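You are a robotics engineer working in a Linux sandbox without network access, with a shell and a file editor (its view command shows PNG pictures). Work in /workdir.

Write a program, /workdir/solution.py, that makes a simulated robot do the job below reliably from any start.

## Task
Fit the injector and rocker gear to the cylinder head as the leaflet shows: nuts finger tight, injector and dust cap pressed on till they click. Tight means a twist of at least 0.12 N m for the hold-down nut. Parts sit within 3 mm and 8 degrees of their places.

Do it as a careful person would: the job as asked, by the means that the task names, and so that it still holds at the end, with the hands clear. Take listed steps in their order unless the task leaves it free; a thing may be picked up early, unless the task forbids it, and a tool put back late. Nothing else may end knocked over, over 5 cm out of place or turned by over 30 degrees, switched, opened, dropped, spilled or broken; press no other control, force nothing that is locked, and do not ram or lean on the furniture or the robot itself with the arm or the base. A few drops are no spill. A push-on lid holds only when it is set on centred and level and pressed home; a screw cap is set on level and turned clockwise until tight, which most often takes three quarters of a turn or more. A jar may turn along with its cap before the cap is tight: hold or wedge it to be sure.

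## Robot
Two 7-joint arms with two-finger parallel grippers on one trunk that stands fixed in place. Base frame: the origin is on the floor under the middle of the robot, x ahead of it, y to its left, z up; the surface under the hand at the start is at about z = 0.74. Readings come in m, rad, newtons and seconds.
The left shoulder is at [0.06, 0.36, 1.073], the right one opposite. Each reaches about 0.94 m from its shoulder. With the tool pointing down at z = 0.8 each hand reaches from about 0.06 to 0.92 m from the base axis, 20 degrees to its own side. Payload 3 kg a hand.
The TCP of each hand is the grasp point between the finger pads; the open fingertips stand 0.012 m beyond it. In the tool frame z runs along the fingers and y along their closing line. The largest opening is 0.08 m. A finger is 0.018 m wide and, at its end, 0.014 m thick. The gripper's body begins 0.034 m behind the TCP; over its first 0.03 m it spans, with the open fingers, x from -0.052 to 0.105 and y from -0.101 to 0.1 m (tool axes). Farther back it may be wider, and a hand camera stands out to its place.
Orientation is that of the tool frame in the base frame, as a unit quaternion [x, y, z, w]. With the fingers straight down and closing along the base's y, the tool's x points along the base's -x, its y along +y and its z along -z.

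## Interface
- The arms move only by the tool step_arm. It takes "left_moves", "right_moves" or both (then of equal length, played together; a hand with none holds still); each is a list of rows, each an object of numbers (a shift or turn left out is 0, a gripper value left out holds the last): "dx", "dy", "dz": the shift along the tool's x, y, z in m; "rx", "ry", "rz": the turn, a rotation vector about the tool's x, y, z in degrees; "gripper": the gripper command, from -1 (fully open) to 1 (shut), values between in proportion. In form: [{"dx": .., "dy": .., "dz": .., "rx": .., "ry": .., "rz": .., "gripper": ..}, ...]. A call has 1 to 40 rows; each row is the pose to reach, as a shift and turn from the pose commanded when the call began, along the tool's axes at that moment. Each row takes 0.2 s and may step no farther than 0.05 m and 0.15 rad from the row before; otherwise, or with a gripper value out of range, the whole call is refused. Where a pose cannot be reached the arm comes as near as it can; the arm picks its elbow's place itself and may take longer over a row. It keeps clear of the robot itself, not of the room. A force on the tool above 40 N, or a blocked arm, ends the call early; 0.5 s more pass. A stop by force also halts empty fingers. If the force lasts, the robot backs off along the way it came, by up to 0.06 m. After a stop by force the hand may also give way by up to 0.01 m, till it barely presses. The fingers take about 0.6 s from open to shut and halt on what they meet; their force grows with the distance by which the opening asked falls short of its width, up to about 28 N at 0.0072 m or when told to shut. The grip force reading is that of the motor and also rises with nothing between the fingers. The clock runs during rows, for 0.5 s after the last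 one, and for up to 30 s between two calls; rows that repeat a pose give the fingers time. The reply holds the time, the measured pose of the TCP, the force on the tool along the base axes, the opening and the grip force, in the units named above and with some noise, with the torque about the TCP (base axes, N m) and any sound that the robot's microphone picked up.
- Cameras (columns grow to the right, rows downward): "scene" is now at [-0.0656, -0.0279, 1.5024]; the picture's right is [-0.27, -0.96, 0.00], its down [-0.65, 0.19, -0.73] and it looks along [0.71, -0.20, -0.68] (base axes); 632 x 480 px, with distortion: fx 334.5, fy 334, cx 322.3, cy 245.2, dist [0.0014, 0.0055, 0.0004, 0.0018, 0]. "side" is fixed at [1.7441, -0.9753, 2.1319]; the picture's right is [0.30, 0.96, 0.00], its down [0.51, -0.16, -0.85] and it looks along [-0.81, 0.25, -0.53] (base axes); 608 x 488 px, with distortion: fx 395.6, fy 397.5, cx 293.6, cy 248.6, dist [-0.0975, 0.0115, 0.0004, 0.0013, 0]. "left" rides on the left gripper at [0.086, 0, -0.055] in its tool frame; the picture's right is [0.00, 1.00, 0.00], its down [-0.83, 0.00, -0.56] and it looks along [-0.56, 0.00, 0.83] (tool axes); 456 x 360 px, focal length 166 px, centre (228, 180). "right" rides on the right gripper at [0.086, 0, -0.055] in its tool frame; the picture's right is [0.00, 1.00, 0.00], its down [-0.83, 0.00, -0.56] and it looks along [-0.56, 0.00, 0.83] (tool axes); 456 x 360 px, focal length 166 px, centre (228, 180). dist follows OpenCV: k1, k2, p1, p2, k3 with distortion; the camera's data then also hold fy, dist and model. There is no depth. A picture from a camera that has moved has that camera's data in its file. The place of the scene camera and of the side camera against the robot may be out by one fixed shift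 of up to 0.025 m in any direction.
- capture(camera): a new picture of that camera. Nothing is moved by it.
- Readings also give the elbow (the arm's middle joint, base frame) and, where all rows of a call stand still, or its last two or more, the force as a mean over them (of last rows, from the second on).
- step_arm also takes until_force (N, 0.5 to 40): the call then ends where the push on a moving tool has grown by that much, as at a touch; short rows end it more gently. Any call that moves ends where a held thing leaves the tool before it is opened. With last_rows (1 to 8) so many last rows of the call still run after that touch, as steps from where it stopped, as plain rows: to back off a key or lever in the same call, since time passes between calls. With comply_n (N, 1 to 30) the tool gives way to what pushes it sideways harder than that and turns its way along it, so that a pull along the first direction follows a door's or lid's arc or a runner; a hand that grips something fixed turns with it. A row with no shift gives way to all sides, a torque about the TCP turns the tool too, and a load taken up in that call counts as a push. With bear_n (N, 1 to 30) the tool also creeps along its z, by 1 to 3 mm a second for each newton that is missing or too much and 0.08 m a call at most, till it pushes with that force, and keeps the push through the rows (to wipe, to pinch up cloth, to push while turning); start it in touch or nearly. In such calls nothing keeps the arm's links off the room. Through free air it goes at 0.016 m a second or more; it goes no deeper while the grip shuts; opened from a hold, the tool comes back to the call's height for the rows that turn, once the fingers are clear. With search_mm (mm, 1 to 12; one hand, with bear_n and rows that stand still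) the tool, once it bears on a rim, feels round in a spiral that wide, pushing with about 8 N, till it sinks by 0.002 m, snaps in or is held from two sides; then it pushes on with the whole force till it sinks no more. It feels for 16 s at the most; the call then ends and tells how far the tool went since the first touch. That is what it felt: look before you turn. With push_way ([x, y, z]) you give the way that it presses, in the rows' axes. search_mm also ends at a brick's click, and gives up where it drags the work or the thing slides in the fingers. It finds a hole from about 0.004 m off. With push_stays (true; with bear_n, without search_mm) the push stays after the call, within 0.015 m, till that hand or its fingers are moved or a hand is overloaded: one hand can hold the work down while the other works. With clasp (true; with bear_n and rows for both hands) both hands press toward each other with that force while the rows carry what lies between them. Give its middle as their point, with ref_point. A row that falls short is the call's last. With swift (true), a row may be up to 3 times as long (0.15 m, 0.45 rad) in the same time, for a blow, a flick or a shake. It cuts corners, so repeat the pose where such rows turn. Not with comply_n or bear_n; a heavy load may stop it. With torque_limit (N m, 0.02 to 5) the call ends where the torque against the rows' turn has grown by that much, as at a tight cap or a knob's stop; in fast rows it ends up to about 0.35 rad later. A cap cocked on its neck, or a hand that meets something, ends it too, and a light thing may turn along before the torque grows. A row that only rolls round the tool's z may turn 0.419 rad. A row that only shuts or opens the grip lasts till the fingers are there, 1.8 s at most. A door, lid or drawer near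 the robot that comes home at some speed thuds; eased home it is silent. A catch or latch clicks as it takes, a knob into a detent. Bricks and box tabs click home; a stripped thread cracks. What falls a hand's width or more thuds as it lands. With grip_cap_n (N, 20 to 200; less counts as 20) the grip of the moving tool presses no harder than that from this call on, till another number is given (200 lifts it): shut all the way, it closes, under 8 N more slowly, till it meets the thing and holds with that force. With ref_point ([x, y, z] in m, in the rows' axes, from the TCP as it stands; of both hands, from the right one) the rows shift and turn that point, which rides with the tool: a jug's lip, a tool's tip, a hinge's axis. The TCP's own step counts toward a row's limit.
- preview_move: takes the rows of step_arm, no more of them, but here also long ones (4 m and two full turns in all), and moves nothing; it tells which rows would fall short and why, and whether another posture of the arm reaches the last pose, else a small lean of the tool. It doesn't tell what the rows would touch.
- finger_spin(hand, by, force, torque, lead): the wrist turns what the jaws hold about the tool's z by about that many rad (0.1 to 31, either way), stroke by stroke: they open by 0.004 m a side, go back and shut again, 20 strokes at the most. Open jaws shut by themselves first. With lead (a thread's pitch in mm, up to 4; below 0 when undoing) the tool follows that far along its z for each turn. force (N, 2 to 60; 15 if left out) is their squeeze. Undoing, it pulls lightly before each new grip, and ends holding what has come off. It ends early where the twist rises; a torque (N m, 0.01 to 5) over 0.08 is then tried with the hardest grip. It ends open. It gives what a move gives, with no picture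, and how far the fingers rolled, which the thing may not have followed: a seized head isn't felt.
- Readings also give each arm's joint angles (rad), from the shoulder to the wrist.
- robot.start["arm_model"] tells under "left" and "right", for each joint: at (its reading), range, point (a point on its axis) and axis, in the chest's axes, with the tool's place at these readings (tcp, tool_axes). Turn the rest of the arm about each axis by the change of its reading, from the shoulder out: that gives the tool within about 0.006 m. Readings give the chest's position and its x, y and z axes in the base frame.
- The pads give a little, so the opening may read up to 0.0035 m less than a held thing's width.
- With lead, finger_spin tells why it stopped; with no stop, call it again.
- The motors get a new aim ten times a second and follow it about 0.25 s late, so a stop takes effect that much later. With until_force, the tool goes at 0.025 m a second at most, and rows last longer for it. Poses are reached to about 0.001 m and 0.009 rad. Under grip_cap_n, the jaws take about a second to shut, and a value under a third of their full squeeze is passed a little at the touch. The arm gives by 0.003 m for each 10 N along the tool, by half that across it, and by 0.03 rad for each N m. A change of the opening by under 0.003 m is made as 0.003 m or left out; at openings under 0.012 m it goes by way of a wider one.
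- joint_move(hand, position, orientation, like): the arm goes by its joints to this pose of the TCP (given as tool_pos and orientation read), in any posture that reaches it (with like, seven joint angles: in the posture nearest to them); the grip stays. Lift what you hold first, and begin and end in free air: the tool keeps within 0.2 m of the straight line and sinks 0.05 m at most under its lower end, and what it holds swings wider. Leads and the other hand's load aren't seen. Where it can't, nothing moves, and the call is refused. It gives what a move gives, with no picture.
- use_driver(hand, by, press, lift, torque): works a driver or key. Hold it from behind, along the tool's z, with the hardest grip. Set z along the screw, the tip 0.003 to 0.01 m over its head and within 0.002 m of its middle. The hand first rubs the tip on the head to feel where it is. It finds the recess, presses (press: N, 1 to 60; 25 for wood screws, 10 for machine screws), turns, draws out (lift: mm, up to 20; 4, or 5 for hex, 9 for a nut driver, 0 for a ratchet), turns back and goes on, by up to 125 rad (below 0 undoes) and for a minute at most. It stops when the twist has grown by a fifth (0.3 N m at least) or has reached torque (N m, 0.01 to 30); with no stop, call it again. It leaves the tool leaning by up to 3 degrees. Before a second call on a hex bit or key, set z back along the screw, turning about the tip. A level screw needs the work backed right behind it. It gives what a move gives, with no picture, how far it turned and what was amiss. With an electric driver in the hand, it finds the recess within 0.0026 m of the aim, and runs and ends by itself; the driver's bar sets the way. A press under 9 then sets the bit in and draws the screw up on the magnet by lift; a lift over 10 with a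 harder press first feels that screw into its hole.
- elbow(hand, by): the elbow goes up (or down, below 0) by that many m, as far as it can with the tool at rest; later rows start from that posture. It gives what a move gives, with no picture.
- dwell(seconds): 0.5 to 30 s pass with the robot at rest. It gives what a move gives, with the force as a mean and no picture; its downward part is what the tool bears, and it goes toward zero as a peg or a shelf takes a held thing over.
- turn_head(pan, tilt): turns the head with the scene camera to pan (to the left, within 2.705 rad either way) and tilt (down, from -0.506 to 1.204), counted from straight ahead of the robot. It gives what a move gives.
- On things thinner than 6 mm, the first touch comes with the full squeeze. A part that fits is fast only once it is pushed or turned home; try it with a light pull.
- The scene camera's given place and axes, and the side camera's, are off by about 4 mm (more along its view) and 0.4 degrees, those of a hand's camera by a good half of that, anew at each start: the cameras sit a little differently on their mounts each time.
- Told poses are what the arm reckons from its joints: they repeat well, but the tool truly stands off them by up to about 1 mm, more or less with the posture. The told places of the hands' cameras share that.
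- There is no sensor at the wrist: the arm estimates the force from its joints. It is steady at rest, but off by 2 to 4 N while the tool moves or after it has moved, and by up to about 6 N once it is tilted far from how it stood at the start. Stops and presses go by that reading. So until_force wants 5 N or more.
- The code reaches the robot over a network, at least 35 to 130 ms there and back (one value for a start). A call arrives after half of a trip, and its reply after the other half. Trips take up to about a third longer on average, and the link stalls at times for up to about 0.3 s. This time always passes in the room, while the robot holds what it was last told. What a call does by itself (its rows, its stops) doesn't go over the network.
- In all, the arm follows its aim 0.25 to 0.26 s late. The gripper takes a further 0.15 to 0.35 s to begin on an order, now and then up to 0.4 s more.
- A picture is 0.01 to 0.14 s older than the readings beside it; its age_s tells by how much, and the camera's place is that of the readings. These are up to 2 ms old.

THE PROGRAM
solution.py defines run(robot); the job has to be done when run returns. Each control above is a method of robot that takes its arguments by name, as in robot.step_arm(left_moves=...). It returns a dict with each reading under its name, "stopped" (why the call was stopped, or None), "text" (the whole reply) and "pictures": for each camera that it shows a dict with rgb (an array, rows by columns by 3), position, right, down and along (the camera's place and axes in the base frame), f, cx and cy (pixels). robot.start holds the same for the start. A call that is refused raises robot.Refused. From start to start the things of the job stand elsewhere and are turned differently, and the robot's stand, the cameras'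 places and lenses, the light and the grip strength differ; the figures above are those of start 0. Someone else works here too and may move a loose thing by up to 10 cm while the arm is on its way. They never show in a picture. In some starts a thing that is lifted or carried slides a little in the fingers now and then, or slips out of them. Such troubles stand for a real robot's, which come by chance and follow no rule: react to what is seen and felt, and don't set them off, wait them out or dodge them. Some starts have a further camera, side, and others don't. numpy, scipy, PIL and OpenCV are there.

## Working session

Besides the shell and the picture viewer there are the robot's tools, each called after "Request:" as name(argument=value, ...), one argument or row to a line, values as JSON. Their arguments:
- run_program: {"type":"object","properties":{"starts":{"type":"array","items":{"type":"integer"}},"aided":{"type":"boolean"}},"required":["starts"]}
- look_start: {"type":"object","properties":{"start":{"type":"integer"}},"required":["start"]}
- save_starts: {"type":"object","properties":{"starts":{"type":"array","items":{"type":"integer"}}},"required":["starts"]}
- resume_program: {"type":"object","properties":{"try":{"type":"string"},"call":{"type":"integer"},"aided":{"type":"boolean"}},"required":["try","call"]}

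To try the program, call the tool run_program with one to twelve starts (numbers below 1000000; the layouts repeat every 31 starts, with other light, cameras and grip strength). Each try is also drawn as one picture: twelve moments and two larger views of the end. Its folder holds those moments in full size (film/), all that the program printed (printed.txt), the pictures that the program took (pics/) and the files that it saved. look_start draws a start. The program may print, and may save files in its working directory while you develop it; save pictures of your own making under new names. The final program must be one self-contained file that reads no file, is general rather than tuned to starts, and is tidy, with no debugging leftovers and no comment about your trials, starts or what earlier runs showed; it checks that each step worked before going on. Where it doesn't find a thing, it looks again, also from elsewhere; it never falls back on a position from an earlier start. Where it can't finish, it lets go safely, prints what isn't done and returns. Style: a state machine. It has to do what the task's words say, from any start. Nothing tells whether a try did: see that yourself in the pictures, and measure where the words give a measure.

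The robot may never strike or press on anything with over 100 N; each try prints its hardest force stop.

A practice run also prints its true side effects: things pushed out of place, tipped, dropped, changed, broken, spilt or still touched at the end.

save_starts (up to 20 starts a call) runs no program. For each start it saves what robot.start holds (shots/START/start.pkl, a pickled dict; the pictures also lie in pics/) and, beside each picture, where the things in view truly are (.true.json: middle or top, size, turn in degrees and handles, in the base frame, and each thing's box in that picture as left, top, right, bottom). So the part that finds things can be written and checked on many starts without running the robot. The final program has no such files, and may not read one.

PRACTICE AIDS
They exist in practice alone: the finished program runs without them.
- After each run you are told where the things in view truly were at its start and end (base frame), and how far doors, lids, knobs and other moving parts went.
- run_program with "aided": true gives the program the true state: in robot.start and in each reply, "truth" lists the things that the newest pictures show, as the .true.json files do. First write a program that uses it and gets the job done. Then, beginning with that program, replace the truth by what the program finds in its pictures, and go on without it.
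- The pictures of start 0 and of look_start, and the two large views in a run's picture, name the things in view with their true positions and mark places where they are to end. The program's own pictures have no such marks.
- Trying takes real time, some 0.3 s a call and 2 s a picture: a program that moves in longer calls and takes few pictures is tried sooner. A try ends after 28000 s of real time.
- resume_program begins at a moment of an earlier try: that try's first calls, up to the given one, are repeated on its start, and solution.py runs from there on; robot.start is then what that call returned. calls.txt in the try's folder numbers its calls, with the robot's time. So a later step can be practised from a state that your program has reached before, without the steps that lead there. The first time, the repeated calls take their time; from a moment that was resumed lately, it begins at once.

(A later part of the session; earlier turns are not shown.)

View /workdir/view/m0.png

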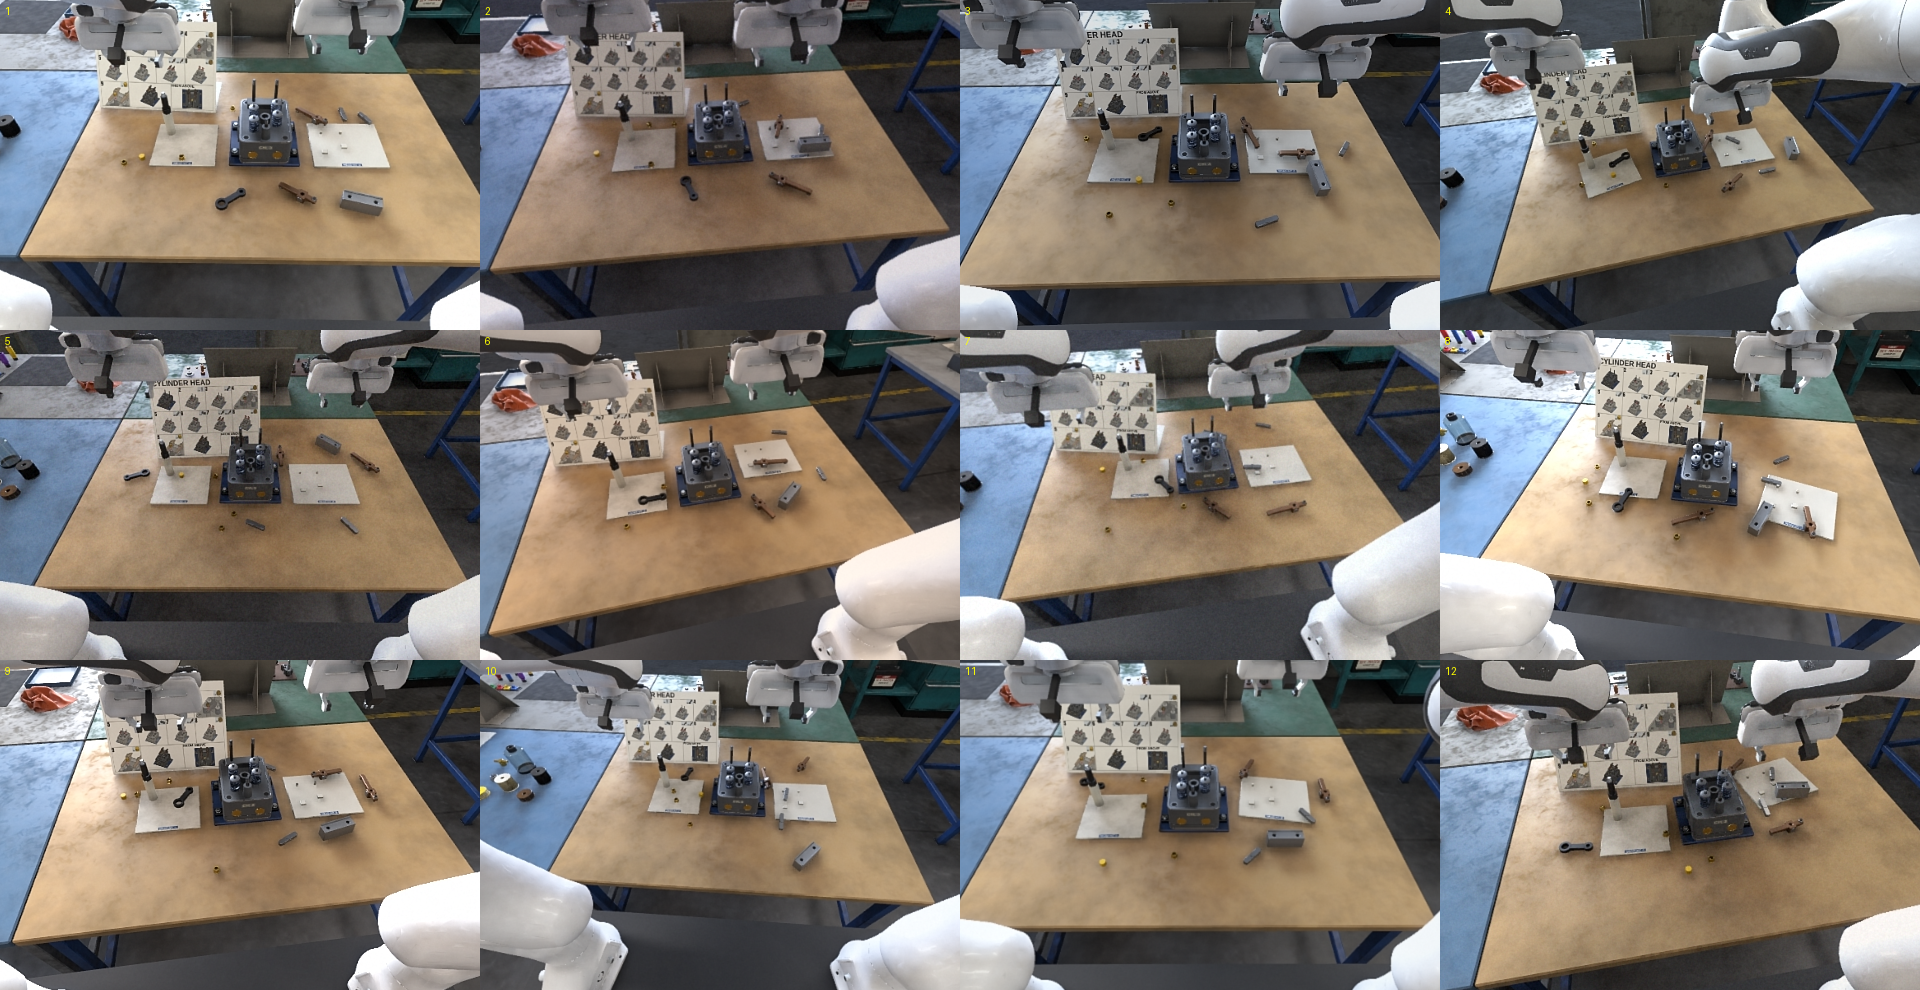

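View /workdir/view/m1.png

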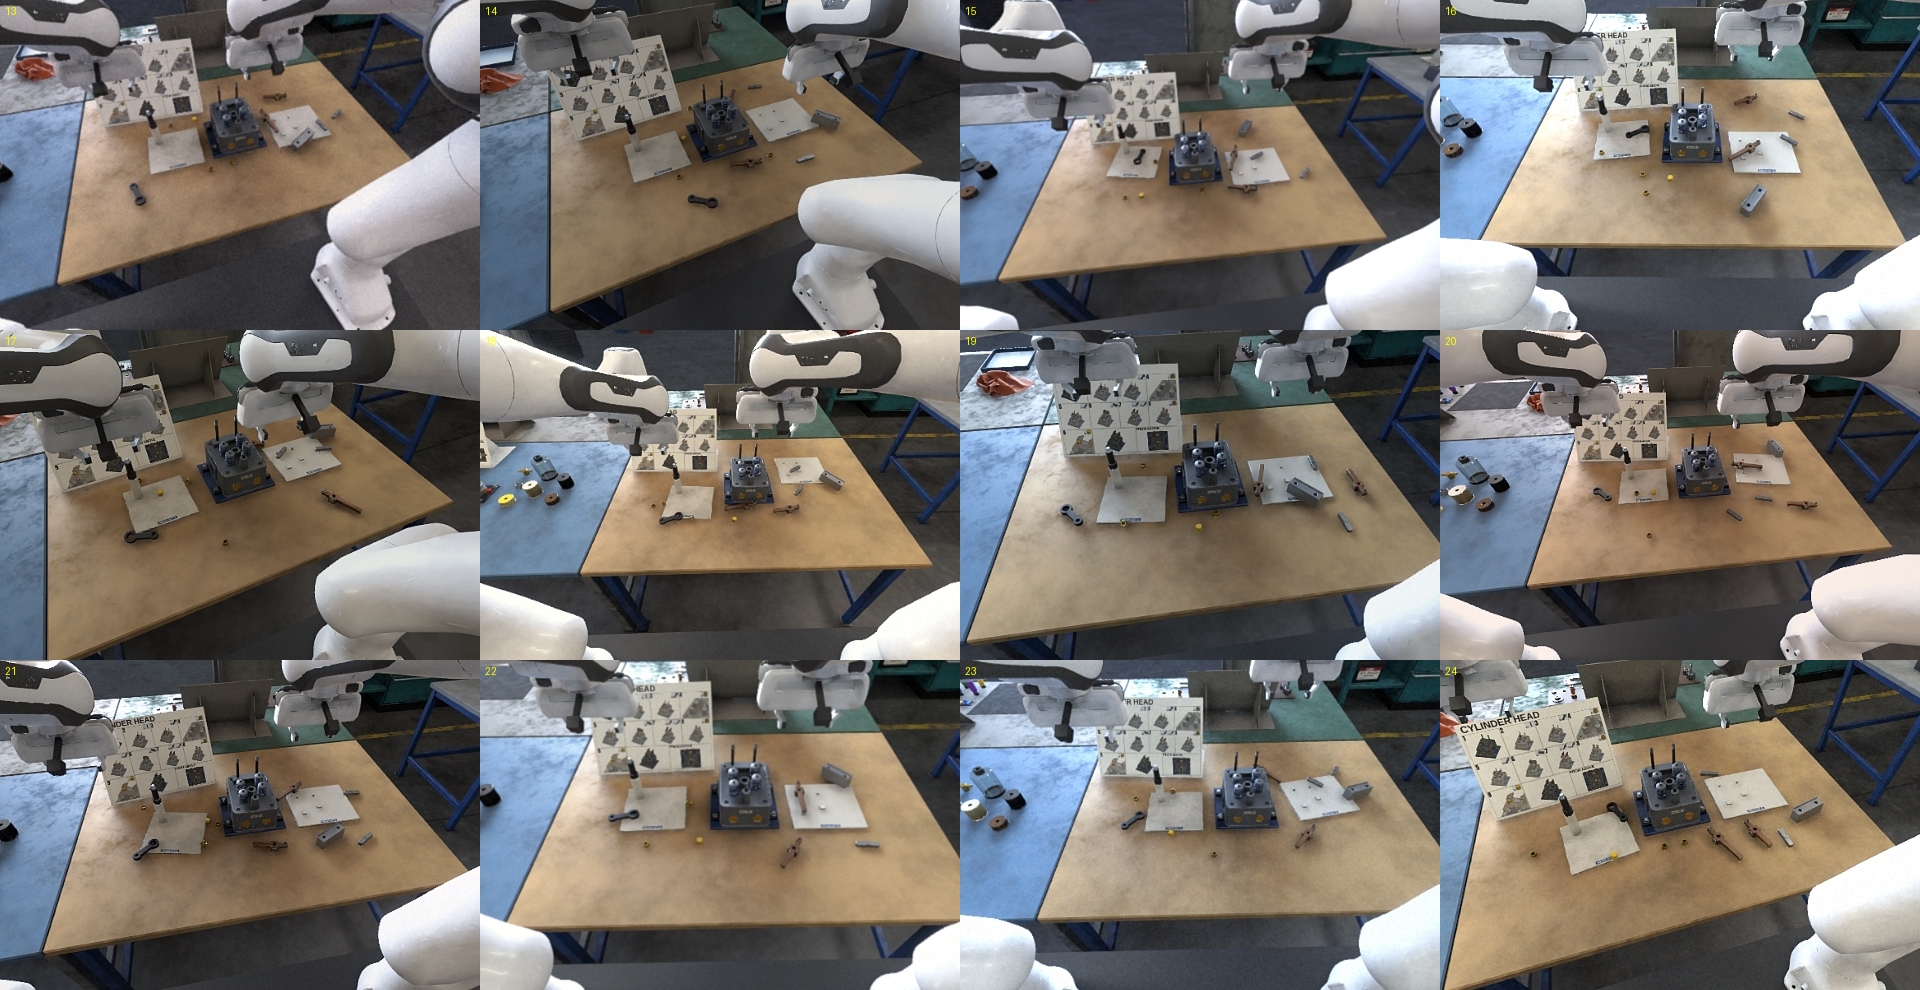

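```bash
cd /workdir; cat > dev/truth_all.py <<'E'
import json,glob,pickle
import numpy as np
def truth(s):
    T={}
    for f in glob.glob(f'/workdir/shots/{s}/pics/*.true.json'):
        for t in json.load(open(f))['things']:
            T[(t['name'],tuple(t['centre']))]=t
    return [T[k] for k in sorted(T)]
if __name__=='__main__':
    from collections import defaultdict
    D=defaultdict(list)
    for s in range(31):
        for t in truth(s): D[t['name']].append((s,t))
    for n,L in D.items():
        c=np.array([t['centre'] for s,t in L])
        print(n,len(L),'min',c.min(0),'max',c.max(0),'sizes',set(tuple(t['size']) for s,t in L))
        print('   tilts',[(s,t['tilt'],t['foot_top_z']) for s,t in L if t['tilt']>(6 if 'long' in n else 0)])
    print([(s,t['yaw']) for s,t in D['new injector']])
    print([(s,t['centre'][:2],t['yaw']) for s,t in D['leaflet']])
    print([t.keys() for s,t in D['dust cap']][0])
E
python3 dev/truth_all.py
```

```text
dust cap 31 min [ 0.433 -0.173  0.748] max [0.843 0.451 0.755] sizes {(0.018, 0.018, 0.015)}
   tilts [(14, 89, [0.736, 0.761]), (21, 90, [0.738, 0.76]), (23, 90, [0.738, 0.759])]
head kit board 48 min [ 0.578 -0.472  0.749] max [0.753 0.302 0.788] sizes {(0.2, 0.19, 0.096), (0.23, 0.2, 0.018)}
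   tilts []
hold-down nut 91 min [ 0.387 -0.436  0.747] max [0.873 0.435 0.754] sizes {(0.02, 0.02, 0.013)}
   tilts [(4, 33, [0.739, 0.763]), (9, 27, [0.739, 0.761]), (12, 32, [0.739, 0.763]), (17, 103, [0.734, 0.764]), (18, 35, [0.738, 0.764]), (18, 32, [0.738, 0.763]), (19, 38, [0.739, 0.764]), (21, 35, [0.739, 0.763]), (22, 27, [0.74, 0.761]), (26, 38, [0.737, 0.765]), (27, 38, [0.738, 0.765]), (29, 32, [0.738, 0.764])]
injector clamp 31 min [ 0.397 -0.146  0.746] max [0.77  0.423 0.754] sizes {(0.035, 0.096, 0.012)}
   tilts [(3, 8, [0.739, 0.764]), (8, 7, [0.74, 0.763]), (10, 6, [0.74, 0.762]), (17, 17, [0.738, 0.762]), (18, 13, [0.738, 0.765]), (21, 1, [0.747, 0.761]), (22, 1, [0.747, 0.761])]
leaflet 8 min [0.868 0.057 0.873] max [0.958 0.302 0.873] sizes {(0.42, 0.193, 0.265)}
   tilts []
long rocker arm 31 min [ 0.429 -0.617  0.754] max [0.859 0.067 0.764] sizes {(0.033, 0.137, 0.03)}
   tilts [(0, 11, [0.733, 0.787]), (1, 12, [0.731, 0.786]), (10, 114, [0.729, 0.781]), (11, 10, [0.732, 0.786]), (12, 11, [0.733, 0.787]), (25, 11, [0.733, 0.787]), (28, 11, [0.733, 0.787])]
new injector 31 min [ 0.619 -0.03   0.831] max [0.811 0.367 0.831] sizes {(0.027, 0.027, 0.158)}
   tilts []
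rocker pedestal 31 min [ 0.376 -0.77   0.761] max [ 0.91  -0.134  0.769] sizes {(0.104, 0.033, 0.043)}
   tilts [(3, 6, [0.74, 0.793]), (8, 7, [0.74, 0.795]), (13, 12, [0.74, 0.798]), (14, 7, [0.74, 0.794]), (17, 6, [0.74, 0.793]), (18, 8, [0.74, 0.797]), (20, 6, [0.74, 0.794]), (22, 7, [0.74, 0.794]), (23, 6, [0.74, 0.794]), (29, 11, [0.74, 0.794])]
short rocker arm 31 min [ 0.411 -0.58   0.755] max [ 0.888 -0.121  0.763] sizes {(0.033, 0.113, 0.03)}
   tilts [(29, 14, [0.732, 0.79])]
valve bridge 62 min [ 0.405 -0.723  0.747] max [ 0.927 -0.025  0.755] sizes {(0.015, 0.068, 0.014)}
   tilts [(1, 8, [0.74, 0.763]), (10, 10, [0.74, 0.765]), (12, 13, [0.74, 0.769]), (21, 8, [0.74, 0.763]), (23, 7, [0.74, 0.763]), (29, 13, [0.74, 0.767])]
[(0, -90.0), (1, -90.0), (2, -90.0), (3, -91.0), (4, -76.0), (5, -90.0), (6, -90.0), (7, -94.0), (8, -90.0), (9, -90.0), (10, -90.0), (11, -89.0), (12, -94.0), (13, -90.0), (14, -89.0), (15, -99.0), (16, -83.0), (17, -87.0), (18, -94.0), (19, -96.0), (20, -90.0), (21, -102.0), (22, -88.0), (23, -90.0), (24, -81.0), (25, -95.0), (26, -102.0), (27, -76.0), (28, -89.0), (29, -95.0), (30, -90.0)]
[(0, [0.929, 0.109], -84.0), (10, [0.94, 0.302], -88.0), (12, [0.931, 0.057], -95.0), (13, [0.935, 0.087], -94.0), (19, [0.936, 0.164], -94.0), (20, [0.958, 0.18], -95.0), (22, [0.921, 0.249], -87.0), (24, [0.868, 0.198], -82.0)]
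dict_keys(['name', 'centre', 'size', 'yaw', 'tilt', 'foot_top_z', 'box'])
```

Request:
look_start(
  start=4,
)

```text
time: 0.0
left_tool_pos: [0.6285, 0.1912, 1.1554]
left_orientation: [0.001, 1.0, 0.0, 0.0]
left_wrist_force: [0.0, 0.0, 0.0]
left_ft_torque: [0.0, 0.0, 0.0]
left_width: 0.0801
left_grasp_force: 0.1
left_joint angles: [0.211, 0.098, 0.08, 1.728, -0.009, 1.316, 0.293]
left_elbow: [0.1693, 0.33, 1.379]
right_tool_pos: [0.4719, -0.2514, 1.0862]
right_orientation: [0.0, 1.0, 0.0, 0.0]
right_wrist_force: [0.0, 0.0, 0.0]
right_ft_torque: [0.0, 0.0, 0.0]
right_width: 0.0801
right_grasp_force: 0.0
right_joint angles: [0.134, -0.382, 0.115, 2.429, 0.049, 1.093, 0.218]
right_elbow: [0.0169, -0.356, 1.3969]
chest position: [-0.0, -0.0, 1.0731]
chest axes: [[1.0, 0.0, 0.0], [0.0, 1.0, 0.0], [0.0, 0.0, 1.0]]
head pan, tilt: [-0.222, 0.785]
pictures: runs/003_start4/pics/000_scene.png, runs/003_start4/pics/000_right.png, runs/003_start4/pics/000_left.png, runs/003_start4/pics/000_side.png
```

```bash
cd /workdir; ls -R runs | head -30; cat > dev/lib.py <<'E'
import numpy as np, pickle, cv2
from scipy.spatial.transform import Rotation as Rot, Slerp
DOWN=Rot.from_quat([0,1,0,0]).as_matrix()
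def Rz(d): return Rot.from_euler('z',d,degrees=True).as_matrix()
def Ry(d): return Rot.from_euler('y',d,degrees=True).as_matrix()
def Rx(d): return Rot.from_euler('x',d,degrees=True).as_matrix()
class Bot:
    def __init__(s,robot):
        s.r=robot; s.last=robot.start; s.n=0; s.log=[]
    def pose(s,h):
        return np.array(s.last[h+'_tool_pos']), Rot.from_quat(s.last[h+'_orientation']).as_matrix()
    def rows(s,h,p,R,step=0.04,turn=0.13,grip=None):
        p0,R0=s.pose(h)
        d=R0.T@(np.array(p)-p0); w=Rot.from_matrix(R0.T@R).as_rotvec()
        n=int(max(1,np.ceil(np.linalg.norm(d)/step),np.ceil(np.linalg.norm(w)/turn)))
        out=[]
        for i in range(1,n+1):
            a=d*i/n; b=np.degrees(w*i/n)
            r=dict(dx=a[0],dy=a[1],dz=a[2],rx=b[0],ry=b[1],rz=b[2])
            r={k:float(v) for k,v in r.items()}
            if grip is not None: r['gripper']=grip
            out.append(r)
        return out
    def move(s,h,p,R,step=0.04,turn=0.13,grip=None,**kw):
        rows=s.rows(h,p,R,step,turn,grip)
        s.last=s.r.step_arm(**{h+'_moves':rows[:40]},**kw)
        p1,R1=s.pose(h)
        print('move',h,np.round(p,4),'err',np.round((p1-p)*1000,1),np.round(np.degrees(Rot.from_matrix(R1@R.T).as_rotvec()),2),s.last['stopped'],'t',s.last['time'],list(s.last.get('pictures',{}).keys()))
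        return s.last
    def snap(s,cam,tag=''):
        r=s.r.capture(camera=cam)
        s.last=r
        d={k:v for k,v in r.items()}
        d['tag']=tag; d['cam']=cam
        pickle.dump(d,open(f'snap_{s.n:03d}.pkl','wb')); s.n+=1
        return r['pictures'][cam]
def cam_pose(campos,R):
    return np.array(campos)-R@np.array([0.086,0,-0.055])
E
cat dev/lib.py > solution.py; cat >> solution.py <<'E'
def run(robot):
    b=Bot(robot)
    print(robot.start.get('truth'))
    # leaflet
    b.move('left',[0.60,0.11,1.12],DOWN@Ry(0))
    print(b.last['text'])
    b.snap('left'); print(b.last['text']); print(b.last.keys())
    R=Rz(6)@Ry(-35)@DOWN
    for z,x in ((1.05,0.76),(0.97,0.74)):
        for y in (0.2,0.1,0.0):
            b.move('left',cam_pose([x,y,z],R),R); b.snap('left','leaf')
    b.move('left',[0.60,0.2,1.15],DOWN)
    # head
    for yaw in (0,60,-60):
        R=Rz(yaw)@DOWN
        b.move('right',[0.63,-0.21,1.02],R); b.snap('right','head')
    b.move('right',[0.55,-0.3,1.1],DOWN)
E
```

```text
runs:
003_start4

runs/003_start4:
pics

runs/003_start4/pics:
000_left.json
000_left.png
000_right.json
000_right.png
000_scene.json
000_scene.png
000_side.json
000_side.png
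```

Request:
run_program(
  starts=[0],
  aided=true,
)

```text
start 0: the program crashed; ended at 1 s after 2 calls; force stops 0; side effects: none; picture: runs/004_start0/film.png
truly, at the start (base frame, m): injector clamp middle [0.418, -0.025, 0.746], turned -102.0 degrees; valve bridge middle [0.897, -0.543, 0.747], turned 156.0 degrees; long rocker arm middle [0.658, -0.367, 0.76], turned 105.0 degrees; valve bridge middle [0.63, -0.525, 0.755], turned 73.0 degrees; short rocker arm middle [0.644, -0.455, 0.763], turned -88.0 degrees; rocker pedestal middle [0.382, -0.535, 0.761], turned 85.0 degrees; new injector middle [0.694, 0.081, 0.831], turned -90.0 degrees; dust cap middle [0.587, 0.07, 0.755], turned -174.0 degrees; hold-down nut middle [0.688, 0.199, 0.747], turned -164.0 degrees; hold-down nut middle [0.582, -0.07, 0.754], turned -115.0 degrees; hold-down nut middle [0.547, 0.192, 0.747], turned -171.0 degrees; head kit board middle [0.611, -0.466, 0.749], turned -88.0 degrees; head kit board middle [0.643, 0.027, 0.788], turned -90.0 degrees; leaflet middle [0.929, 0.109, 0.873], turned -84.0 degrees
truly, at the end (base frame, m): injector clamp middle [0.418, -0.025, 0.746], turned -102.0 degrees; valve bridge middle [0.897, -0.543, 0.747], turned 156.0 degrees; long rocker arm middle [0.658, -0.367, 0.76], turned 105.0 degrees; valve bridge middle [0.63, -0.525, 0.755], turned 73.0 degrees; short rocker arm middle [0.644, -0.455, 0.763], turned -88.0 degrees; rocker pedestal middle [0.382, -0.535, 0.761], turned 85.0 degrees; new injector middle [0.694, 0.081, 0.831], turned -90.0 degrees; dust cap middle [0.587, 0.07, 0.755], turned -174.0 degrees; hold-down nut middle [0.688, 0.199, 0.747], turned -164.0 degrees; hold-down nut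 middle [0.582, -0.07, 0.754], turned -115.0 degrees; hold-down nut middle [0.547, 0.192, 0.747], turned -171.0 degrees; head kit board middle [0.643, 0.027, 0.788], turned -90.0 degrees; head kit board middle [0.611, -0.466, 0.749], turned -88.0 degrees; leaflet middle [0.929, 0.109, 0.873], turned -84.0 degrees
0.013], 'yaw': -164.0, 'tilt': 0, 'foot_top_z': [0.74, 0.753]}, {'name': 'hold-down nut', 'centre': [0.582, -0.07, 0.754], 'size': [0.02, 0.02, 0.013], 'yaw': -115.0, 'tilt': 0, 'foot_top_z': [0.748, 0.761]}, {'name': 'hold-down nut', 'centre': [0.547, 0.192, 0.747], 'size': [0.02, 0.02, 0.013], 'yaw': -171.0, 'tilt': 0, 'foot_top_z': [0.74, 0.753]}, {'name': 'head kit board', 'centre': [0.611, -0.466, 0.749], 'size': [0.23, 0.2, 0.018], 'yaw': -88.0, 'tilt': 0, 'foot_top_z': [0.74, 0.758]}, {'name': 'head kit board', 'centre': [0.643, 0.027, 0.788], 'size': [0.2, 0.19, 0.096], 'yaw': -90.0, 'tilt': 0, 'foot_top_z': [0.74, 0.836]}, {'name': 'leaflet', 'centre': [0.929, 0.109, 0.873], 'size': [0.42, 0.193, 0.265], 'yaw': -84.0, 'tilt': 0, 'foot_top_z': [0.74, 1.005]}]
move left [0.6  0.11 1.12] err [-0.3  0.3  0. ] [ 0.   -0.11  0.11] None t 1.2 []
time: 1.2
left_tool_pos: [0.5997, 0.1103, 1.12]
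left_orientation: [-0.001, 1.0, 0.0, 0.001]
left_wrist_force: [-1.9, 2.6, 0.3]
left_ft_torque: [-0.3, -0.18, -0.01]
left_width: 0.0801
left_grasp_force: 0.1
left_joint angles: [0.305, 0.112, 0.134, 1.801, -0.017, 1.227, 0.447]
left_elbow: [0.1679, 0.314, 1.3782]
right_tool_pos: [0.4642, -0.3034, 1.078]
right_orientation: [-0.001, 1.0, 0.0, 0.0]
right_wrist_force: [0.3, 0.0, 1.2]
right_ft_torque: [-0.03, 0.01, 0.04]
right_width: 0.0801
right_grasp_force: 0.0
right_joint angles: [0.049, -0.431, 0.084, 2.494, 0.04, 1.079, 0.105]
right_elbow: [0.0021, -0.3559, 1.3941]
left joints allow a turn about the tool's z of: [4.014, -1.571]
chest position: [-0.0, -0.0001, 1.0729]
chest axes: [[1.0, 0.0, 0.0], [0.0, 1.0, 0.0], [0.0, 0.0, 1.0]]
head pan, tilt: [-0.278, 0.747]
taken
dict_keys(['stopped', 'text', 'taken', 'truth', 'pictures'])
Traceback (most recent call last):
  File "solution.py", line 49, in run
    b.move('left',cam_pose([x,y,z],R),R); b.snap('left','leaf')
    ~~~~~~^^^^^^^^^^^^^^^^^^^^^^^^^^^^^^
  File "solution.py", line 25, in move
    rows=s.rows(h,p,R,step,turn,grip)
  File "solution.py", line 13, in rows
    p0,R0=s.pose(h)
          ~~~~~~^^^
  File "solution.py", line 11, in pose
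    return np.array(s.last[h+'_tool_pos']), Rot.from_quat(s.last[h+'_orientation']).as_matrix()
                    ~~~~~~^^^^^^^^^^^^^^^
KeyError: 'left_tool_pos'
```

```bash
cd /workdir; python3 - <<'E'
import re
for f in ('dev/lib.py','solution.py'):
    s=open(f).read()
    s=s.replace("        s.last=r\n        d={k:v for k,v in r.items()}\n","        d=dict(s.last); d.update(r)\n")
    s=s.replace("    print(robot.start.get('truth'))\n","").replace("    print(b.last['text'])\n","").replace("b.snap('left'); print(b.last['text']); print(b.last.keys())","b.snap('left')")
    open(f,'w').write(s)
E
```

```text
(no output)
```

Request:
run_program(
  starts=[0],
  aided=true,
)

```text
start 0: the program ran to its end; ended at 26 s after 22 calls; force stops 0; side effects: none; picture: runs/005_start0/film.png
truly, at the start (base frame, m): injector clamp middle [0.418, -0.025, 0.746], turned -102.0 degrees; valve bridge middle [0.897, -0.543, 0.747], turned 156.0 degrees; long rocker arm middle [0.658, -0.367, 0.76], turned 105.0 degrees; valve bridge middle [0.63, -0.525, 0.755], turned 73.0 degrees; short rocker arm middle [0.644, -0.455, 0.763], turned -88.0 degrees; rocker pedestal middle [0.382, -0.535, 0.761], turned 85.0 degrees; new injector middle [0.694, 0.081, 0.831], turned -90.0 degrees; dust cap middle [0.587, 0.07, 0.755], turned -174.0 degrees; hold-down nut middle [0.688, 0.199, 0.747], turned -164.0 degrees; hold-down nut middle [0.582, -0.07, 0.754], turned -115.0 degrees; hold-down nut middle [0.547, 0.192, 0.747], turned -171.0 degrees; head kit board middle [0.611, -0.466, 0.749], turned -88.0 degrees; head kit board middle [0.643, 0.027, 0.788], turned -90.0 degrees; leaflet middle [0.929, 0.109, 0.873], turned -84.0 degrees
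truly, at the end (base frame, m): injector clamp middle [0.418, -0.025, 0.746], turned -102.0 degrees; valve bridge middle [0.897, -0.543, 0.747], turned 156.0 degrees; long rocker arm middle [0.658, -0.367, 0.76], turned 105.0 degrees; valve bridge middle [0.63, -0.525, 0.755], turned 73.0 degrees; short rocker arm middle [0.644, -0.455, 0.763], turned -88.0 degrees; rocker pedestal middle [0.382, -0.535, 0.761], turned 85.0 degrees; new injector middle [0.694, 0.081, 0.831], turned -90.0 degrees; dust cap middle [0.587, 0.07, 0.755], turned -174.0 degrees; hold-down nut middle [0.688, 0.199, 0.747], turned -164.0 degrees; hold-down nut middle [0.582, -0.07, 0.754], turned -115.0 degrees; hold-down nut middle [0.547, 0.192, 0.747], turned -171.0 degrees; head kit board middle [0.611, -0.466, 0.749], turned -88.0 degrees; head kit board middle [0.643, 0.027, 0.788], turned -90.0 degrees
move left [0.6  0.11 1.12] err [ 0.3 -0.2  0.1] [ 0.   -0.11  0.11] None t 1.2 []
move left [0.8614 0.2107 1.0543] err [-0.7 -0.4 -0.5] [-0.06  0.16 -0.13] None t 3.6 []
move left [0.8614 0.1107 1.0543] err [ 0.6  0.4 -0.6] [0.13 0.17 0.05] None t 4.8 []
move left [0.8614 0.0107 1.0543] err [0.2 0.1 1.6] [-0.1  -0.32  0.09] None t 6.0 []
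move left [0.8414 0.2107 0.9743] err [-0.4 -2.  -1. ] [0.02 0.02 0.02] None t 8.6 []
move left [0.8414 0.1107 0.9743] err [0.1 1.3 0. ] [0.1  0.02 0.16] None t 9.9 []
move left [0.8414 0.0107 0.9743] err [0.1 1.2 0. ] [0.02 0.02 0.02] None t 11.9 []
move left [0.6  0.2  1.15] err [0.7 0.5 0. ] [-0.34  0.   -0.23] None t 15.1 []
move right [ 0.63 -0.21  1.02] err [ 0.1 -0.3 -0.6] [-0.11  0.11  0.11] None t 16.8 []
move right [ 0.63 -0.21  1.02] err [0.4 0.5 0.2] [-0.06  0.1  -0.16] None t 19.4 []
move right [ 0.63 -0.21  1.02] err [0.  0.1 0.4] [-0.06 -0.1  -0.16] None t 23.5 []
move right [ 0.55 -0.3   1.1 ] err [ 0.5 -1.1 -0.8] [ 0.46 -0.23  0.23] None t 25.9 []
```

```bash
cd /workdir; ls runs/005_start0 runs/005_start0/pics; cat runs/005_start0/calls.txt | head -5; python3 - <<'E'
import pickle,glob,cv2,numpy as np
ims=[pickle.load(open(f,'rb')) for f in sorted(glob.glob('runs/005_start0/**/snap_*.pkl',recursive=True))]
ims=[d['pictures'][d['cam']]['rgb'] for d in ims]
rows=[np.hstack([cv2.resize(i[::-1,::-1],None,fx=1.4,fy=1.4,interpolation=cv2.INTER_CUBIC) for i in ims[k:k+3]]) for k in (1,4,7)]
cv2.imwrite('view/a.png',np.vstack(rows)[:,:,::-1])
E
```

```text
runs/005_start0:
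calls.txt
film
film.png
pics
printed.txt
snap_000.pkl
snap_001.pkl
snap_002.pkl
snap_003.pkl
snap_004.pkl
snap_005.pkl
snap_006.pkl
snap_007.pkl
snap_008.pkl
snap_009.pkl
solution.py

runs/005_start0/pics:
000_left.json
000_left.png
000_right.json
000_right.png
000_scene.json
000_scene.png
000_side.json
000_side.png
002_left.json
002_left.png
004_left.json
004_left.png
006_left.json
006_left.png
009_left.json
009_left.png
011_left.json
011_left.png
013_left.json
013_left.png
016_left.json
016_left.png
019_right.json
019_right.png
022_right.json
022_right.png
024_right.json
024_right.png
1 1.2 s step_arm
2 1.2 s capture
3 3.6 s step_arm
4 3.6 s capture
5 4.8 s step_arm
```

View /workdir/view/a.png

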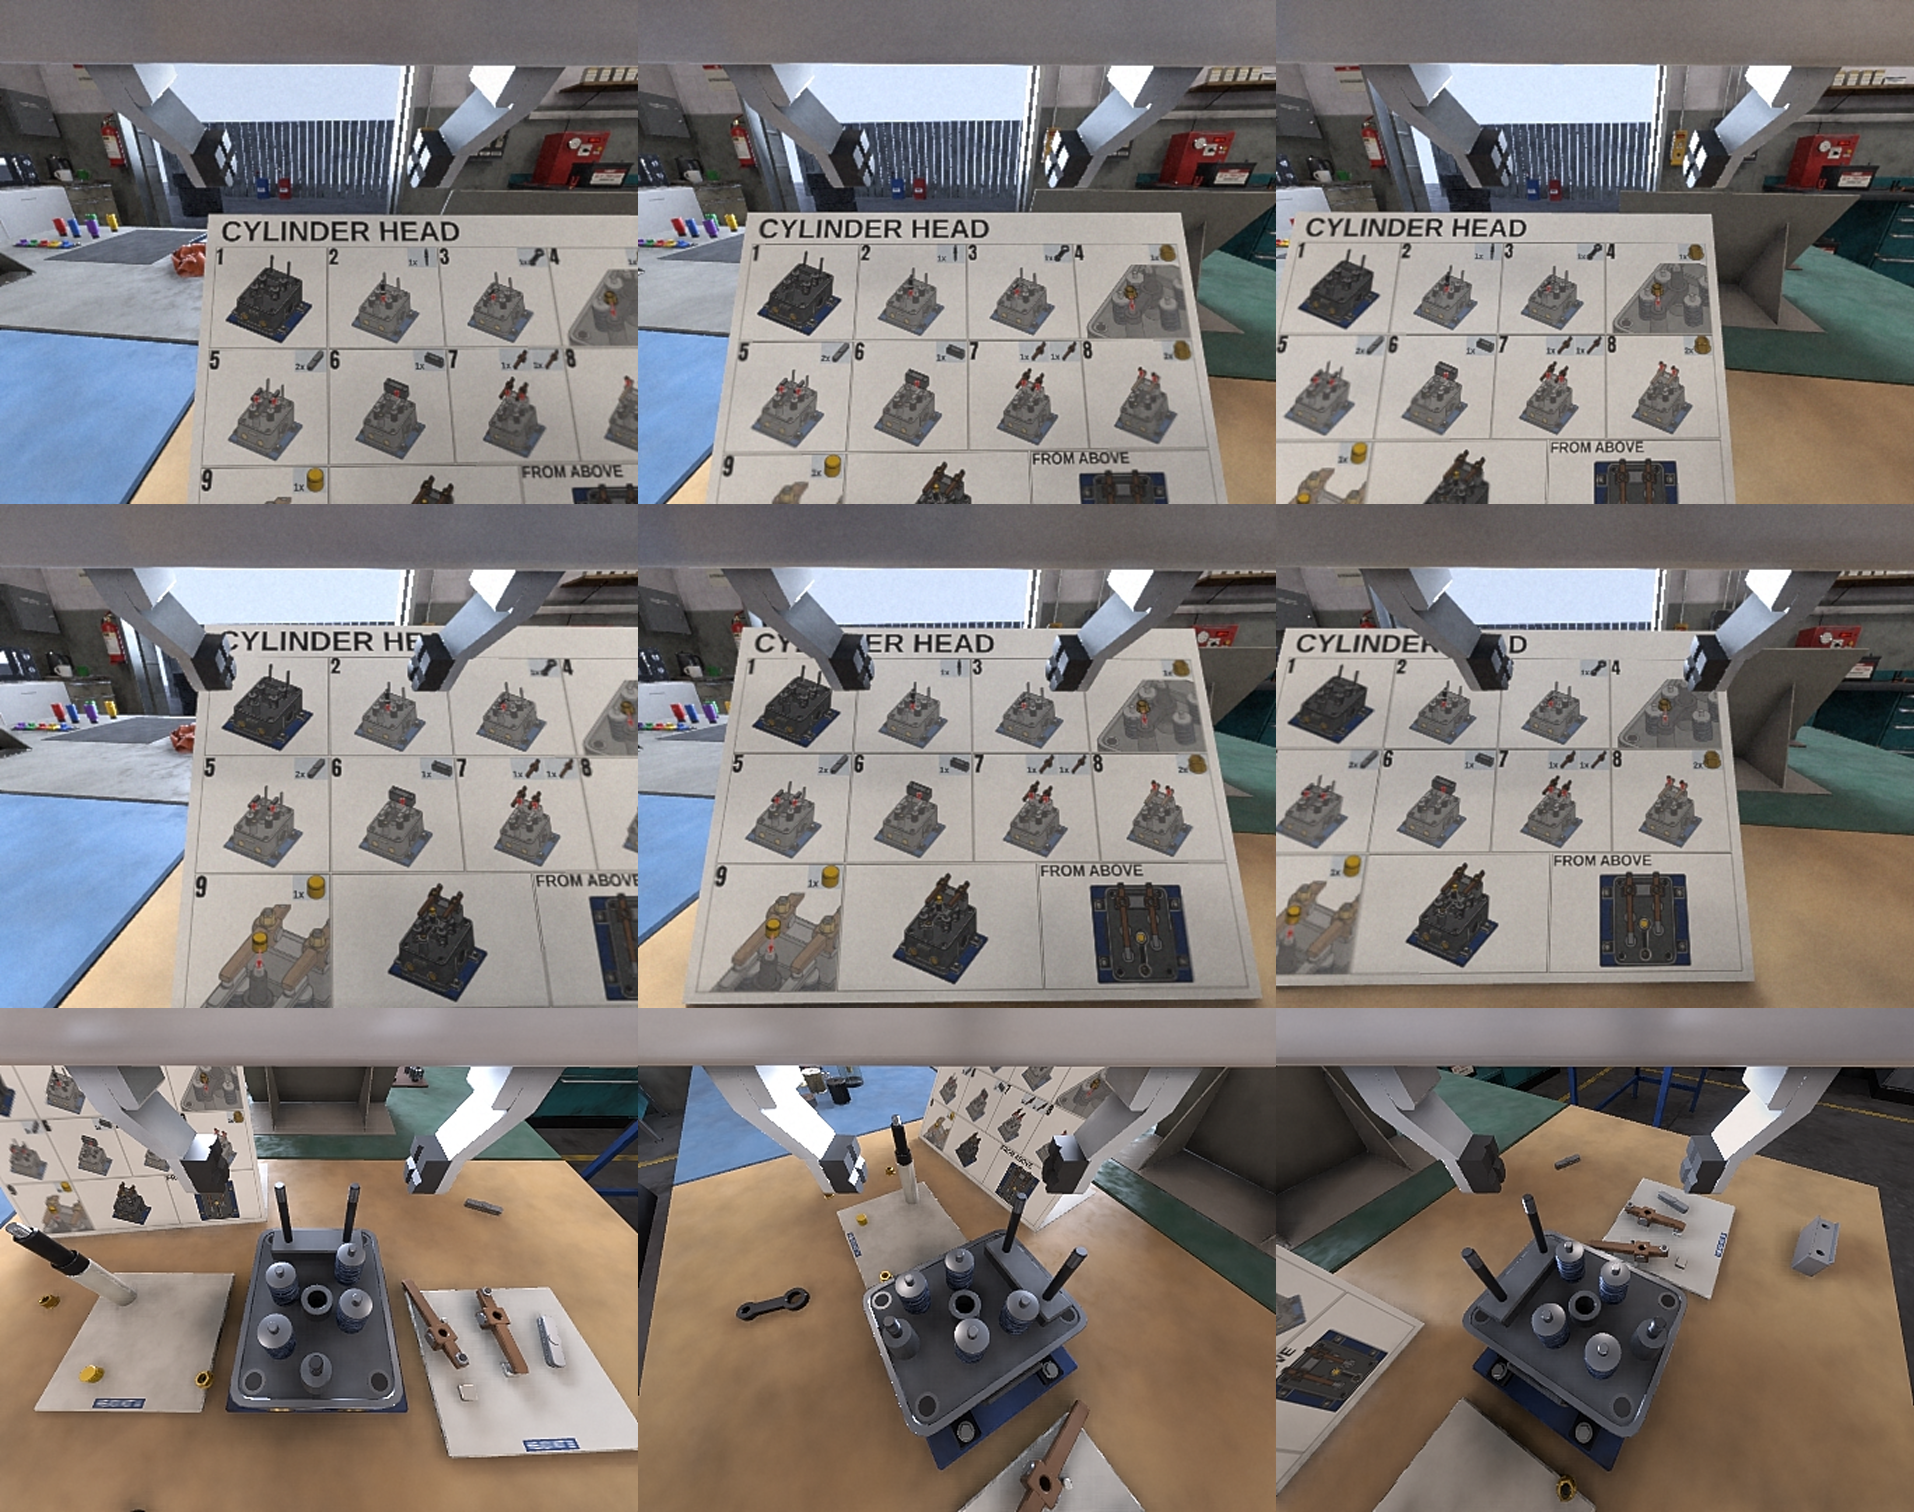

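```bash
cd /workdir; which gcc g++ cc clang; python3 -c "import torch" ; pip list 2>/dev/null | head -40
cat dev/lib.py > solution.py; cat >> solution.py <<'E'
def run(robot):
    b=Bot(robot)
    b.move('right',[0.45,-0.40,1.10],DOWN)
    # leaflet close-ups
    R=Rz(6)@Ry(-50)@DOWN
    def leaf(u,h,gap):
        n=Rz(6)@np.array([-np.cos(np.radians(25)),0,np.sin(np.radians(25))])
        up=Rz(6)@np.array([np.sin(np.radians(25)),0,np.cos(np.radians(25))])
        side=Rz(6)@np.array([0,1.,0])
        o=np.array([0.929,0.109,0.74])-Rz(6)@np.array([0.0965,0,0])
        return o+up*h+side*u+n*gap
    b.move('left',[0.70,0.11,1.12],R)
    for h,us in ((0.29,(0.1,0,-0.12)),(0.21,(-0.12,0.0,0.08))):
        for u in us:
            b.move('left',leaf(u,h,0.05),R); b.snap('left','leaf')
    b.move('left',leaf(-0.12,0.21,0.05),R)
    R2=Rz(6)@Ry(-25)@DOWN
    b.move('left',leaf(-0.12,0.12,0.05),R2); b.snap('left','leaf')
    b.move('left',leaf(-0.06,0.12,0.05),R2); b.snap('left','leaf')
    b.move('left',leaf(-0.1,0.25,0.08),R2)
    b.move('left',[0.55,0.3,1.15],DOWN)
    # head from many sides
    c=np.array([0.63,-0.213,0.88])
    for yaw,tilt,z in ((0,0,0.99),(0,34,1.03),(45,0,0.99),(90,0,0.99),(90,30,1.03),(130,0,0.99),(60,-25,0.99),(0,-25,0.99),(-60,-25,0.99),(-45,0,0.99),(-90,0,0.99)):
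        R=Rz(yaw)@Ry(tilt)@DOWN
        al=R@np.array([-0.56,0,0.83])
        # camera on the line through c, TCP at height z
        off=R@np.array([0.086,0,-0.055])
        t=(z+off[2]-c[2])/-al[2]
        p=c-al*t-off
        b.move('right',p,R); b.snap('right','head')
    b.move('right',[0.55,-0.35,1.1],DOWN)
    # parts
    for name,c in (('short',[0.644,-0.455,0.763]),('bridge',[0.63,-0.525,0.755]),('ped',[0.382,-0.535,0.761])):
        c=np.array(c)
        for yaw,tilt,z in ((0,0,0.82),(0,30,0.86),(80,0,0.83),(80,25,0.86),(140,0,0.83),(-50,0,0.83)):
            if name!='ped' and yaw==-50: continue
            R=Rz(yaw)@Ry(tilt)@DOWN
            al=R@np.array([-0.56,0,0.83]); off=R@np.array([0.086,0,-0.055])
            t=(z+off[2]-c[2])/-al[2]
            b.move('right',c-al*t-off,R); b.snap('right',name)
        b.move('right',[c[0],c[1],0.9],DOWN)
    b.move('right',[0.45,-0.45,1.1],DOWN)
E
```

```text
which: no gcc in (/usr/local/sbin:/usr/local/bin:/usr/sbin:/usr/bin:/sbin:/bin)
which: no g++ in (/usr/local/sbin:/usr/local/bin:/usr/sbin:/usr/bin:/sbin:/bin)
which: no cc in (/usr/local/sbin:/usr/local/bin:/usr/sbin:/usr/bin:/sbin:/bin)
which: no clang in (/usr/local/sbin:/usr/local/bin:/usr/sbin:/usr/bin:/sbin:/bin)
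Traceback (most recent call last):
  File "<string>", line 1, in <module>
    import torch
ModuleNotFoundError: No module named 'torch'
```

Request:
run_program(
  starts=[0],
)

```text
start 0: the program ran to its end; ended at 100 s after 80 calls; force stops 0; side effects: none; picture: runs/006_start0/film.png
truly, at the start (base frame, m): injector clamp middle [0.418, -0.025, 0.746], turned -102.0 degrees; valve bridge middle [0.897, -0.543, 0.747], turned 156.0 degrees; long rocker arm middle [0.658, -0.367, 0.76], turned 105.0 degrees; valve bridge middle [0.63, -0.525, 0.755], turned 73.0 degrees; short rocker arm middle [0.644, -0.455, 0.763], turned -88.0 degrees; rocker pedestal middle [0.382, -0.535, 0.761], turned 85.0 degrees; new injector middle [0.694, 0.081, 0.831], turned -90.0 degrees; dust cap middle [0.587, 0.07, 0.755], turned -174.0 degrees; hold-down nut middle [0.688, 0.199, 0.747], turned -164.0 degrees; hold-down nut middle [0.582, -0.07, 0.754], turned -115.0 degrees; hold-down nut middle [0.547, 0.192, 0.747], turned -171.0 degrees; head kit board middle [0.611, -0.466, 0.749], turned -88.0 degrees; head kit board middle [0.643, 0.027, 0.788], turned -90.0 degrees; leaflet middle [0.929, 0.109, 0.873], turned -84.0 degrees
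truly, at the end (base frame, m): injector clamp middle [0.418, -0.025, 0.746], turned -102.0 degrees; valve bridge middle [0.897, -0.543, 0.747], turned 156.0 degrees; long rocker arm middle [0.658, -0.367, 0.76], turned 105.0 degrees; valve bridge middle [0.63, -0.525, 0.755], turned 73.0 degrees; short rocker arm middle [0.644, -0.455, 0.763], turned -88.0 degrees; rocker pedestal middle [0.382, -0.535, 0.761], turned 85.0 degrees; new injector middle [0.694, 0.081, 0.831], turned -90.0 degrees; dust cap middle [0.587, 0.07, 0.755], turned -174.0 degrees; hold-down nut middle [0.688, 0.199, 0.747], turned -164.0 degrees; hold-down nut middle [0.582, -0.07, 0.754], turned -115.0 degrees; hold-down nut middle [0.547, 0.192, 0.747], turned -171.0 degrees; head kit board middle [0.611, -0.466, 0.749], turned -88.0 degrees
move right [ 0.6463 -0.2324  0.99  ] err [ 0.6  0.5 -0.3] [-0.3  -0.11  0.31] None t 37.3 []
move right [ 0.5778 -0.3034  0.99  ] err [-1.   0.3 -0.4] [ 0.26 -0.17 -0.25] None t 40.0 []
move right [ 0.5256 -0.213   0.99  ] err [0.4 0.4 0.8] [-0.16  0.18  0.2 ] None t 42.6 []
move right [ 0.5778 -0.1226  0.99  ] err [-0.6 -1.4 -0.4] [-0.04  0.07 -0.13] None t 45.8 []
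move right [ 0.6121 -0.1951  0.99  ] err [0.4 0.3 0.3] [ 0.19  0.17 -0.03] None t 47.4 []
move right [ 0.63   -0.1877  0.99  ] err [-0.3  0.1 -0.6] [-0.08  0.24 -0.08] None t 49.5 []
move right [ 0.55 -0.35  1.1 ] err [-0.5 -0.6 -0.3] [-0.11 -0.46  0.23] None t 52.7 []
move right [ 0.6544 -0.455   0.82  ] err [-0.9  0.3 -0.7] [ 0.    0.23 -0.23] None t 55.0 []
move right [ 0.6778 -0.455   0.86  ] err [0.4 1.  0.6] [0.25 0.02 0.05] None t 56.6 []
move right [ 0.6446 -0.4514  0.83  ] err [-0.1 -1.  -0.4] [-0.26 -0.22  0.34] None t 59.6 []
move right [ 0.6485 -0.4297  0.86  ] err [ 0.7 -0.1  1.1] [ 0.17  0.1  -0.33] None t 61.3 []
move right [ 0.6412 -0.4526  0.83  ] err [-0.4  0.4 -0.7] [ 0.22 -0.08  0.27] None t 63.7 []
move right [ 0.644 -0.455  0.9  ] err [-0.3 -0.1 -0.5] [-0.11 -0.11 -0.23] None t 68.3 []
move right [ 0.635 -0.525  0.82 ] err [-0.2  0.   0.7] [0.   0.11 0.  ] None t 69.5 []
move right [ 0.6633 -0.525   0.86  ] err [ 0.1 -0.1 -0. ] [0.   0.13 0.  ] None t 71.3 []
move right [ 0.6297 -0.5267  0.83  ] err [ 0.1  0.3 -0. ] [-0.16  0.01  0.02] None t 74.3 []
move right [ 0.6342 -0.501   0.86  ] err [ 0.6 -0.7 -0.2] [ 0.04 -0.26 -0.17] None t 75.8 []
move right [ 0.6313 -0.5261  0.83  ] err [-0.6  1.1 -0.2] [-0.14  0.29  0.01] None t 79.0 []
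move right [ 0.63  -0.525  0.9  ] err [0.6 0.1 0.6] [ 0.23 -0.34  0.46] None t 83.4 []
move right [ 0.3911 -0.535   0.82  ] err [-0.5  1.2  0.8] [ 0.11  0.34 -0.23] None t 85.5 []
move right [ 0.4157 -0.535   0.86  ] err [-0.2 -0.7  0.1] [-0.22  0.02  0.06] None t 87.0 []
move right [ 0.3824 -0.5327  0.83  ] err [ 0.1 -0.2 -0.3] [-0.35 -0.29  0.18] None t 90.1 []
move right [ 0.3864 -0.51    0.86  ] err [ 0.2 -0.2  0.8] [ 0.1   0.16 -0.5 ] None t 91.5 []
move right [ 0.3802 -0.5335  0.83  ] err [ 0.5  0.1 -0.3] [0.4  0.1  0.12] None t 94.7 []
move right [ 0.3835 -0.5368  0.83  ] err [-1.5  1.   0.2] [-1.100e-01  5.000e-02 -7.625e+01] None t 98.5 []
move right [ 0.382 -0.535  0.9  ] err [  0.   -0.3 -69.8] [  -0.14   -0.   -126.25] None t 99.3 []
move right [ 0.45 -0.45  1.1 ] err [ -68.   -85.3 -269.8] [  -0.14   -0.   -126.25] None t 100.1 []
```

```bash
cd /workdir; cat > dev/show.py <<'E'
import pickle,glob,cv2,numpy as np,sys
def load(run):
    d=glob.glob(f'/workdir/runs/{run:03d}_*')[0] if isinstance(run,int) else run
    return [pickle.load(open(f,'rb')) for f in sorted(glob.glob(d+'/snap_*.pkl'))]
def pic(d): return d['pictures'][d['cam']]
def sheet(ims,cols,out='/workdir/view/a.png'):
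    h=max(i.shape[0] for i in ims); w=max(i.shape[1] for i in ims)
    rows=(len(ims)+cols-1)//cols
    W=np.zeros((rows*h,cols*w,3),np.uint8)
    for k,i in enumerate(ims): W[k//cols*h:k//cols*h+i.shape[0],k%cols*w:k%cols*w+i.shape[1]]=i
    cv2.imwrite(out,W[:,:,::-1])
def zoom(im,box,s,flip=True,gamma=1.0):
    x0,y0,x1,y1=box
    c=im[y0:y1,x0:x1]
    if flip: c=c[::-1,::-1]
    c=cv2.resize(np.ascontiguousarray(c),None,fx=s,fy=s,interpolation=cv2.INTER_CUBIC)
    if gamma!=1: c=(255*(c/255.)**gamma).astype(np.uint8)
    return c
E
python3 - <<'E'
import sys; sys.path.insert(0,'dev')
from show import *
S=load(6)
print([d['tag'] for d in S])
sheet([zoom(pic(S[i])['rgb'],(60,0,400,250),2.2,gamma=0.8) for i in (0,2,3,4,6,7)],2)
E
```

```text
['leaf', 'leaf', 'leaf', 'leaf', 'leaf', 'leaf', 'leaf', 'leaf', 'head', 'head', 'head', 'head', 'head', 'head', 'head', 'head', 'head', 'head', 'head', 'short', 'short', 'short', 'short', 'short', 'bridge', 'bridge', 'bridge', 'bridge', 'bridge', 'ped', 'ped', 'ped', 'ped', 'ped', 'ped']
```

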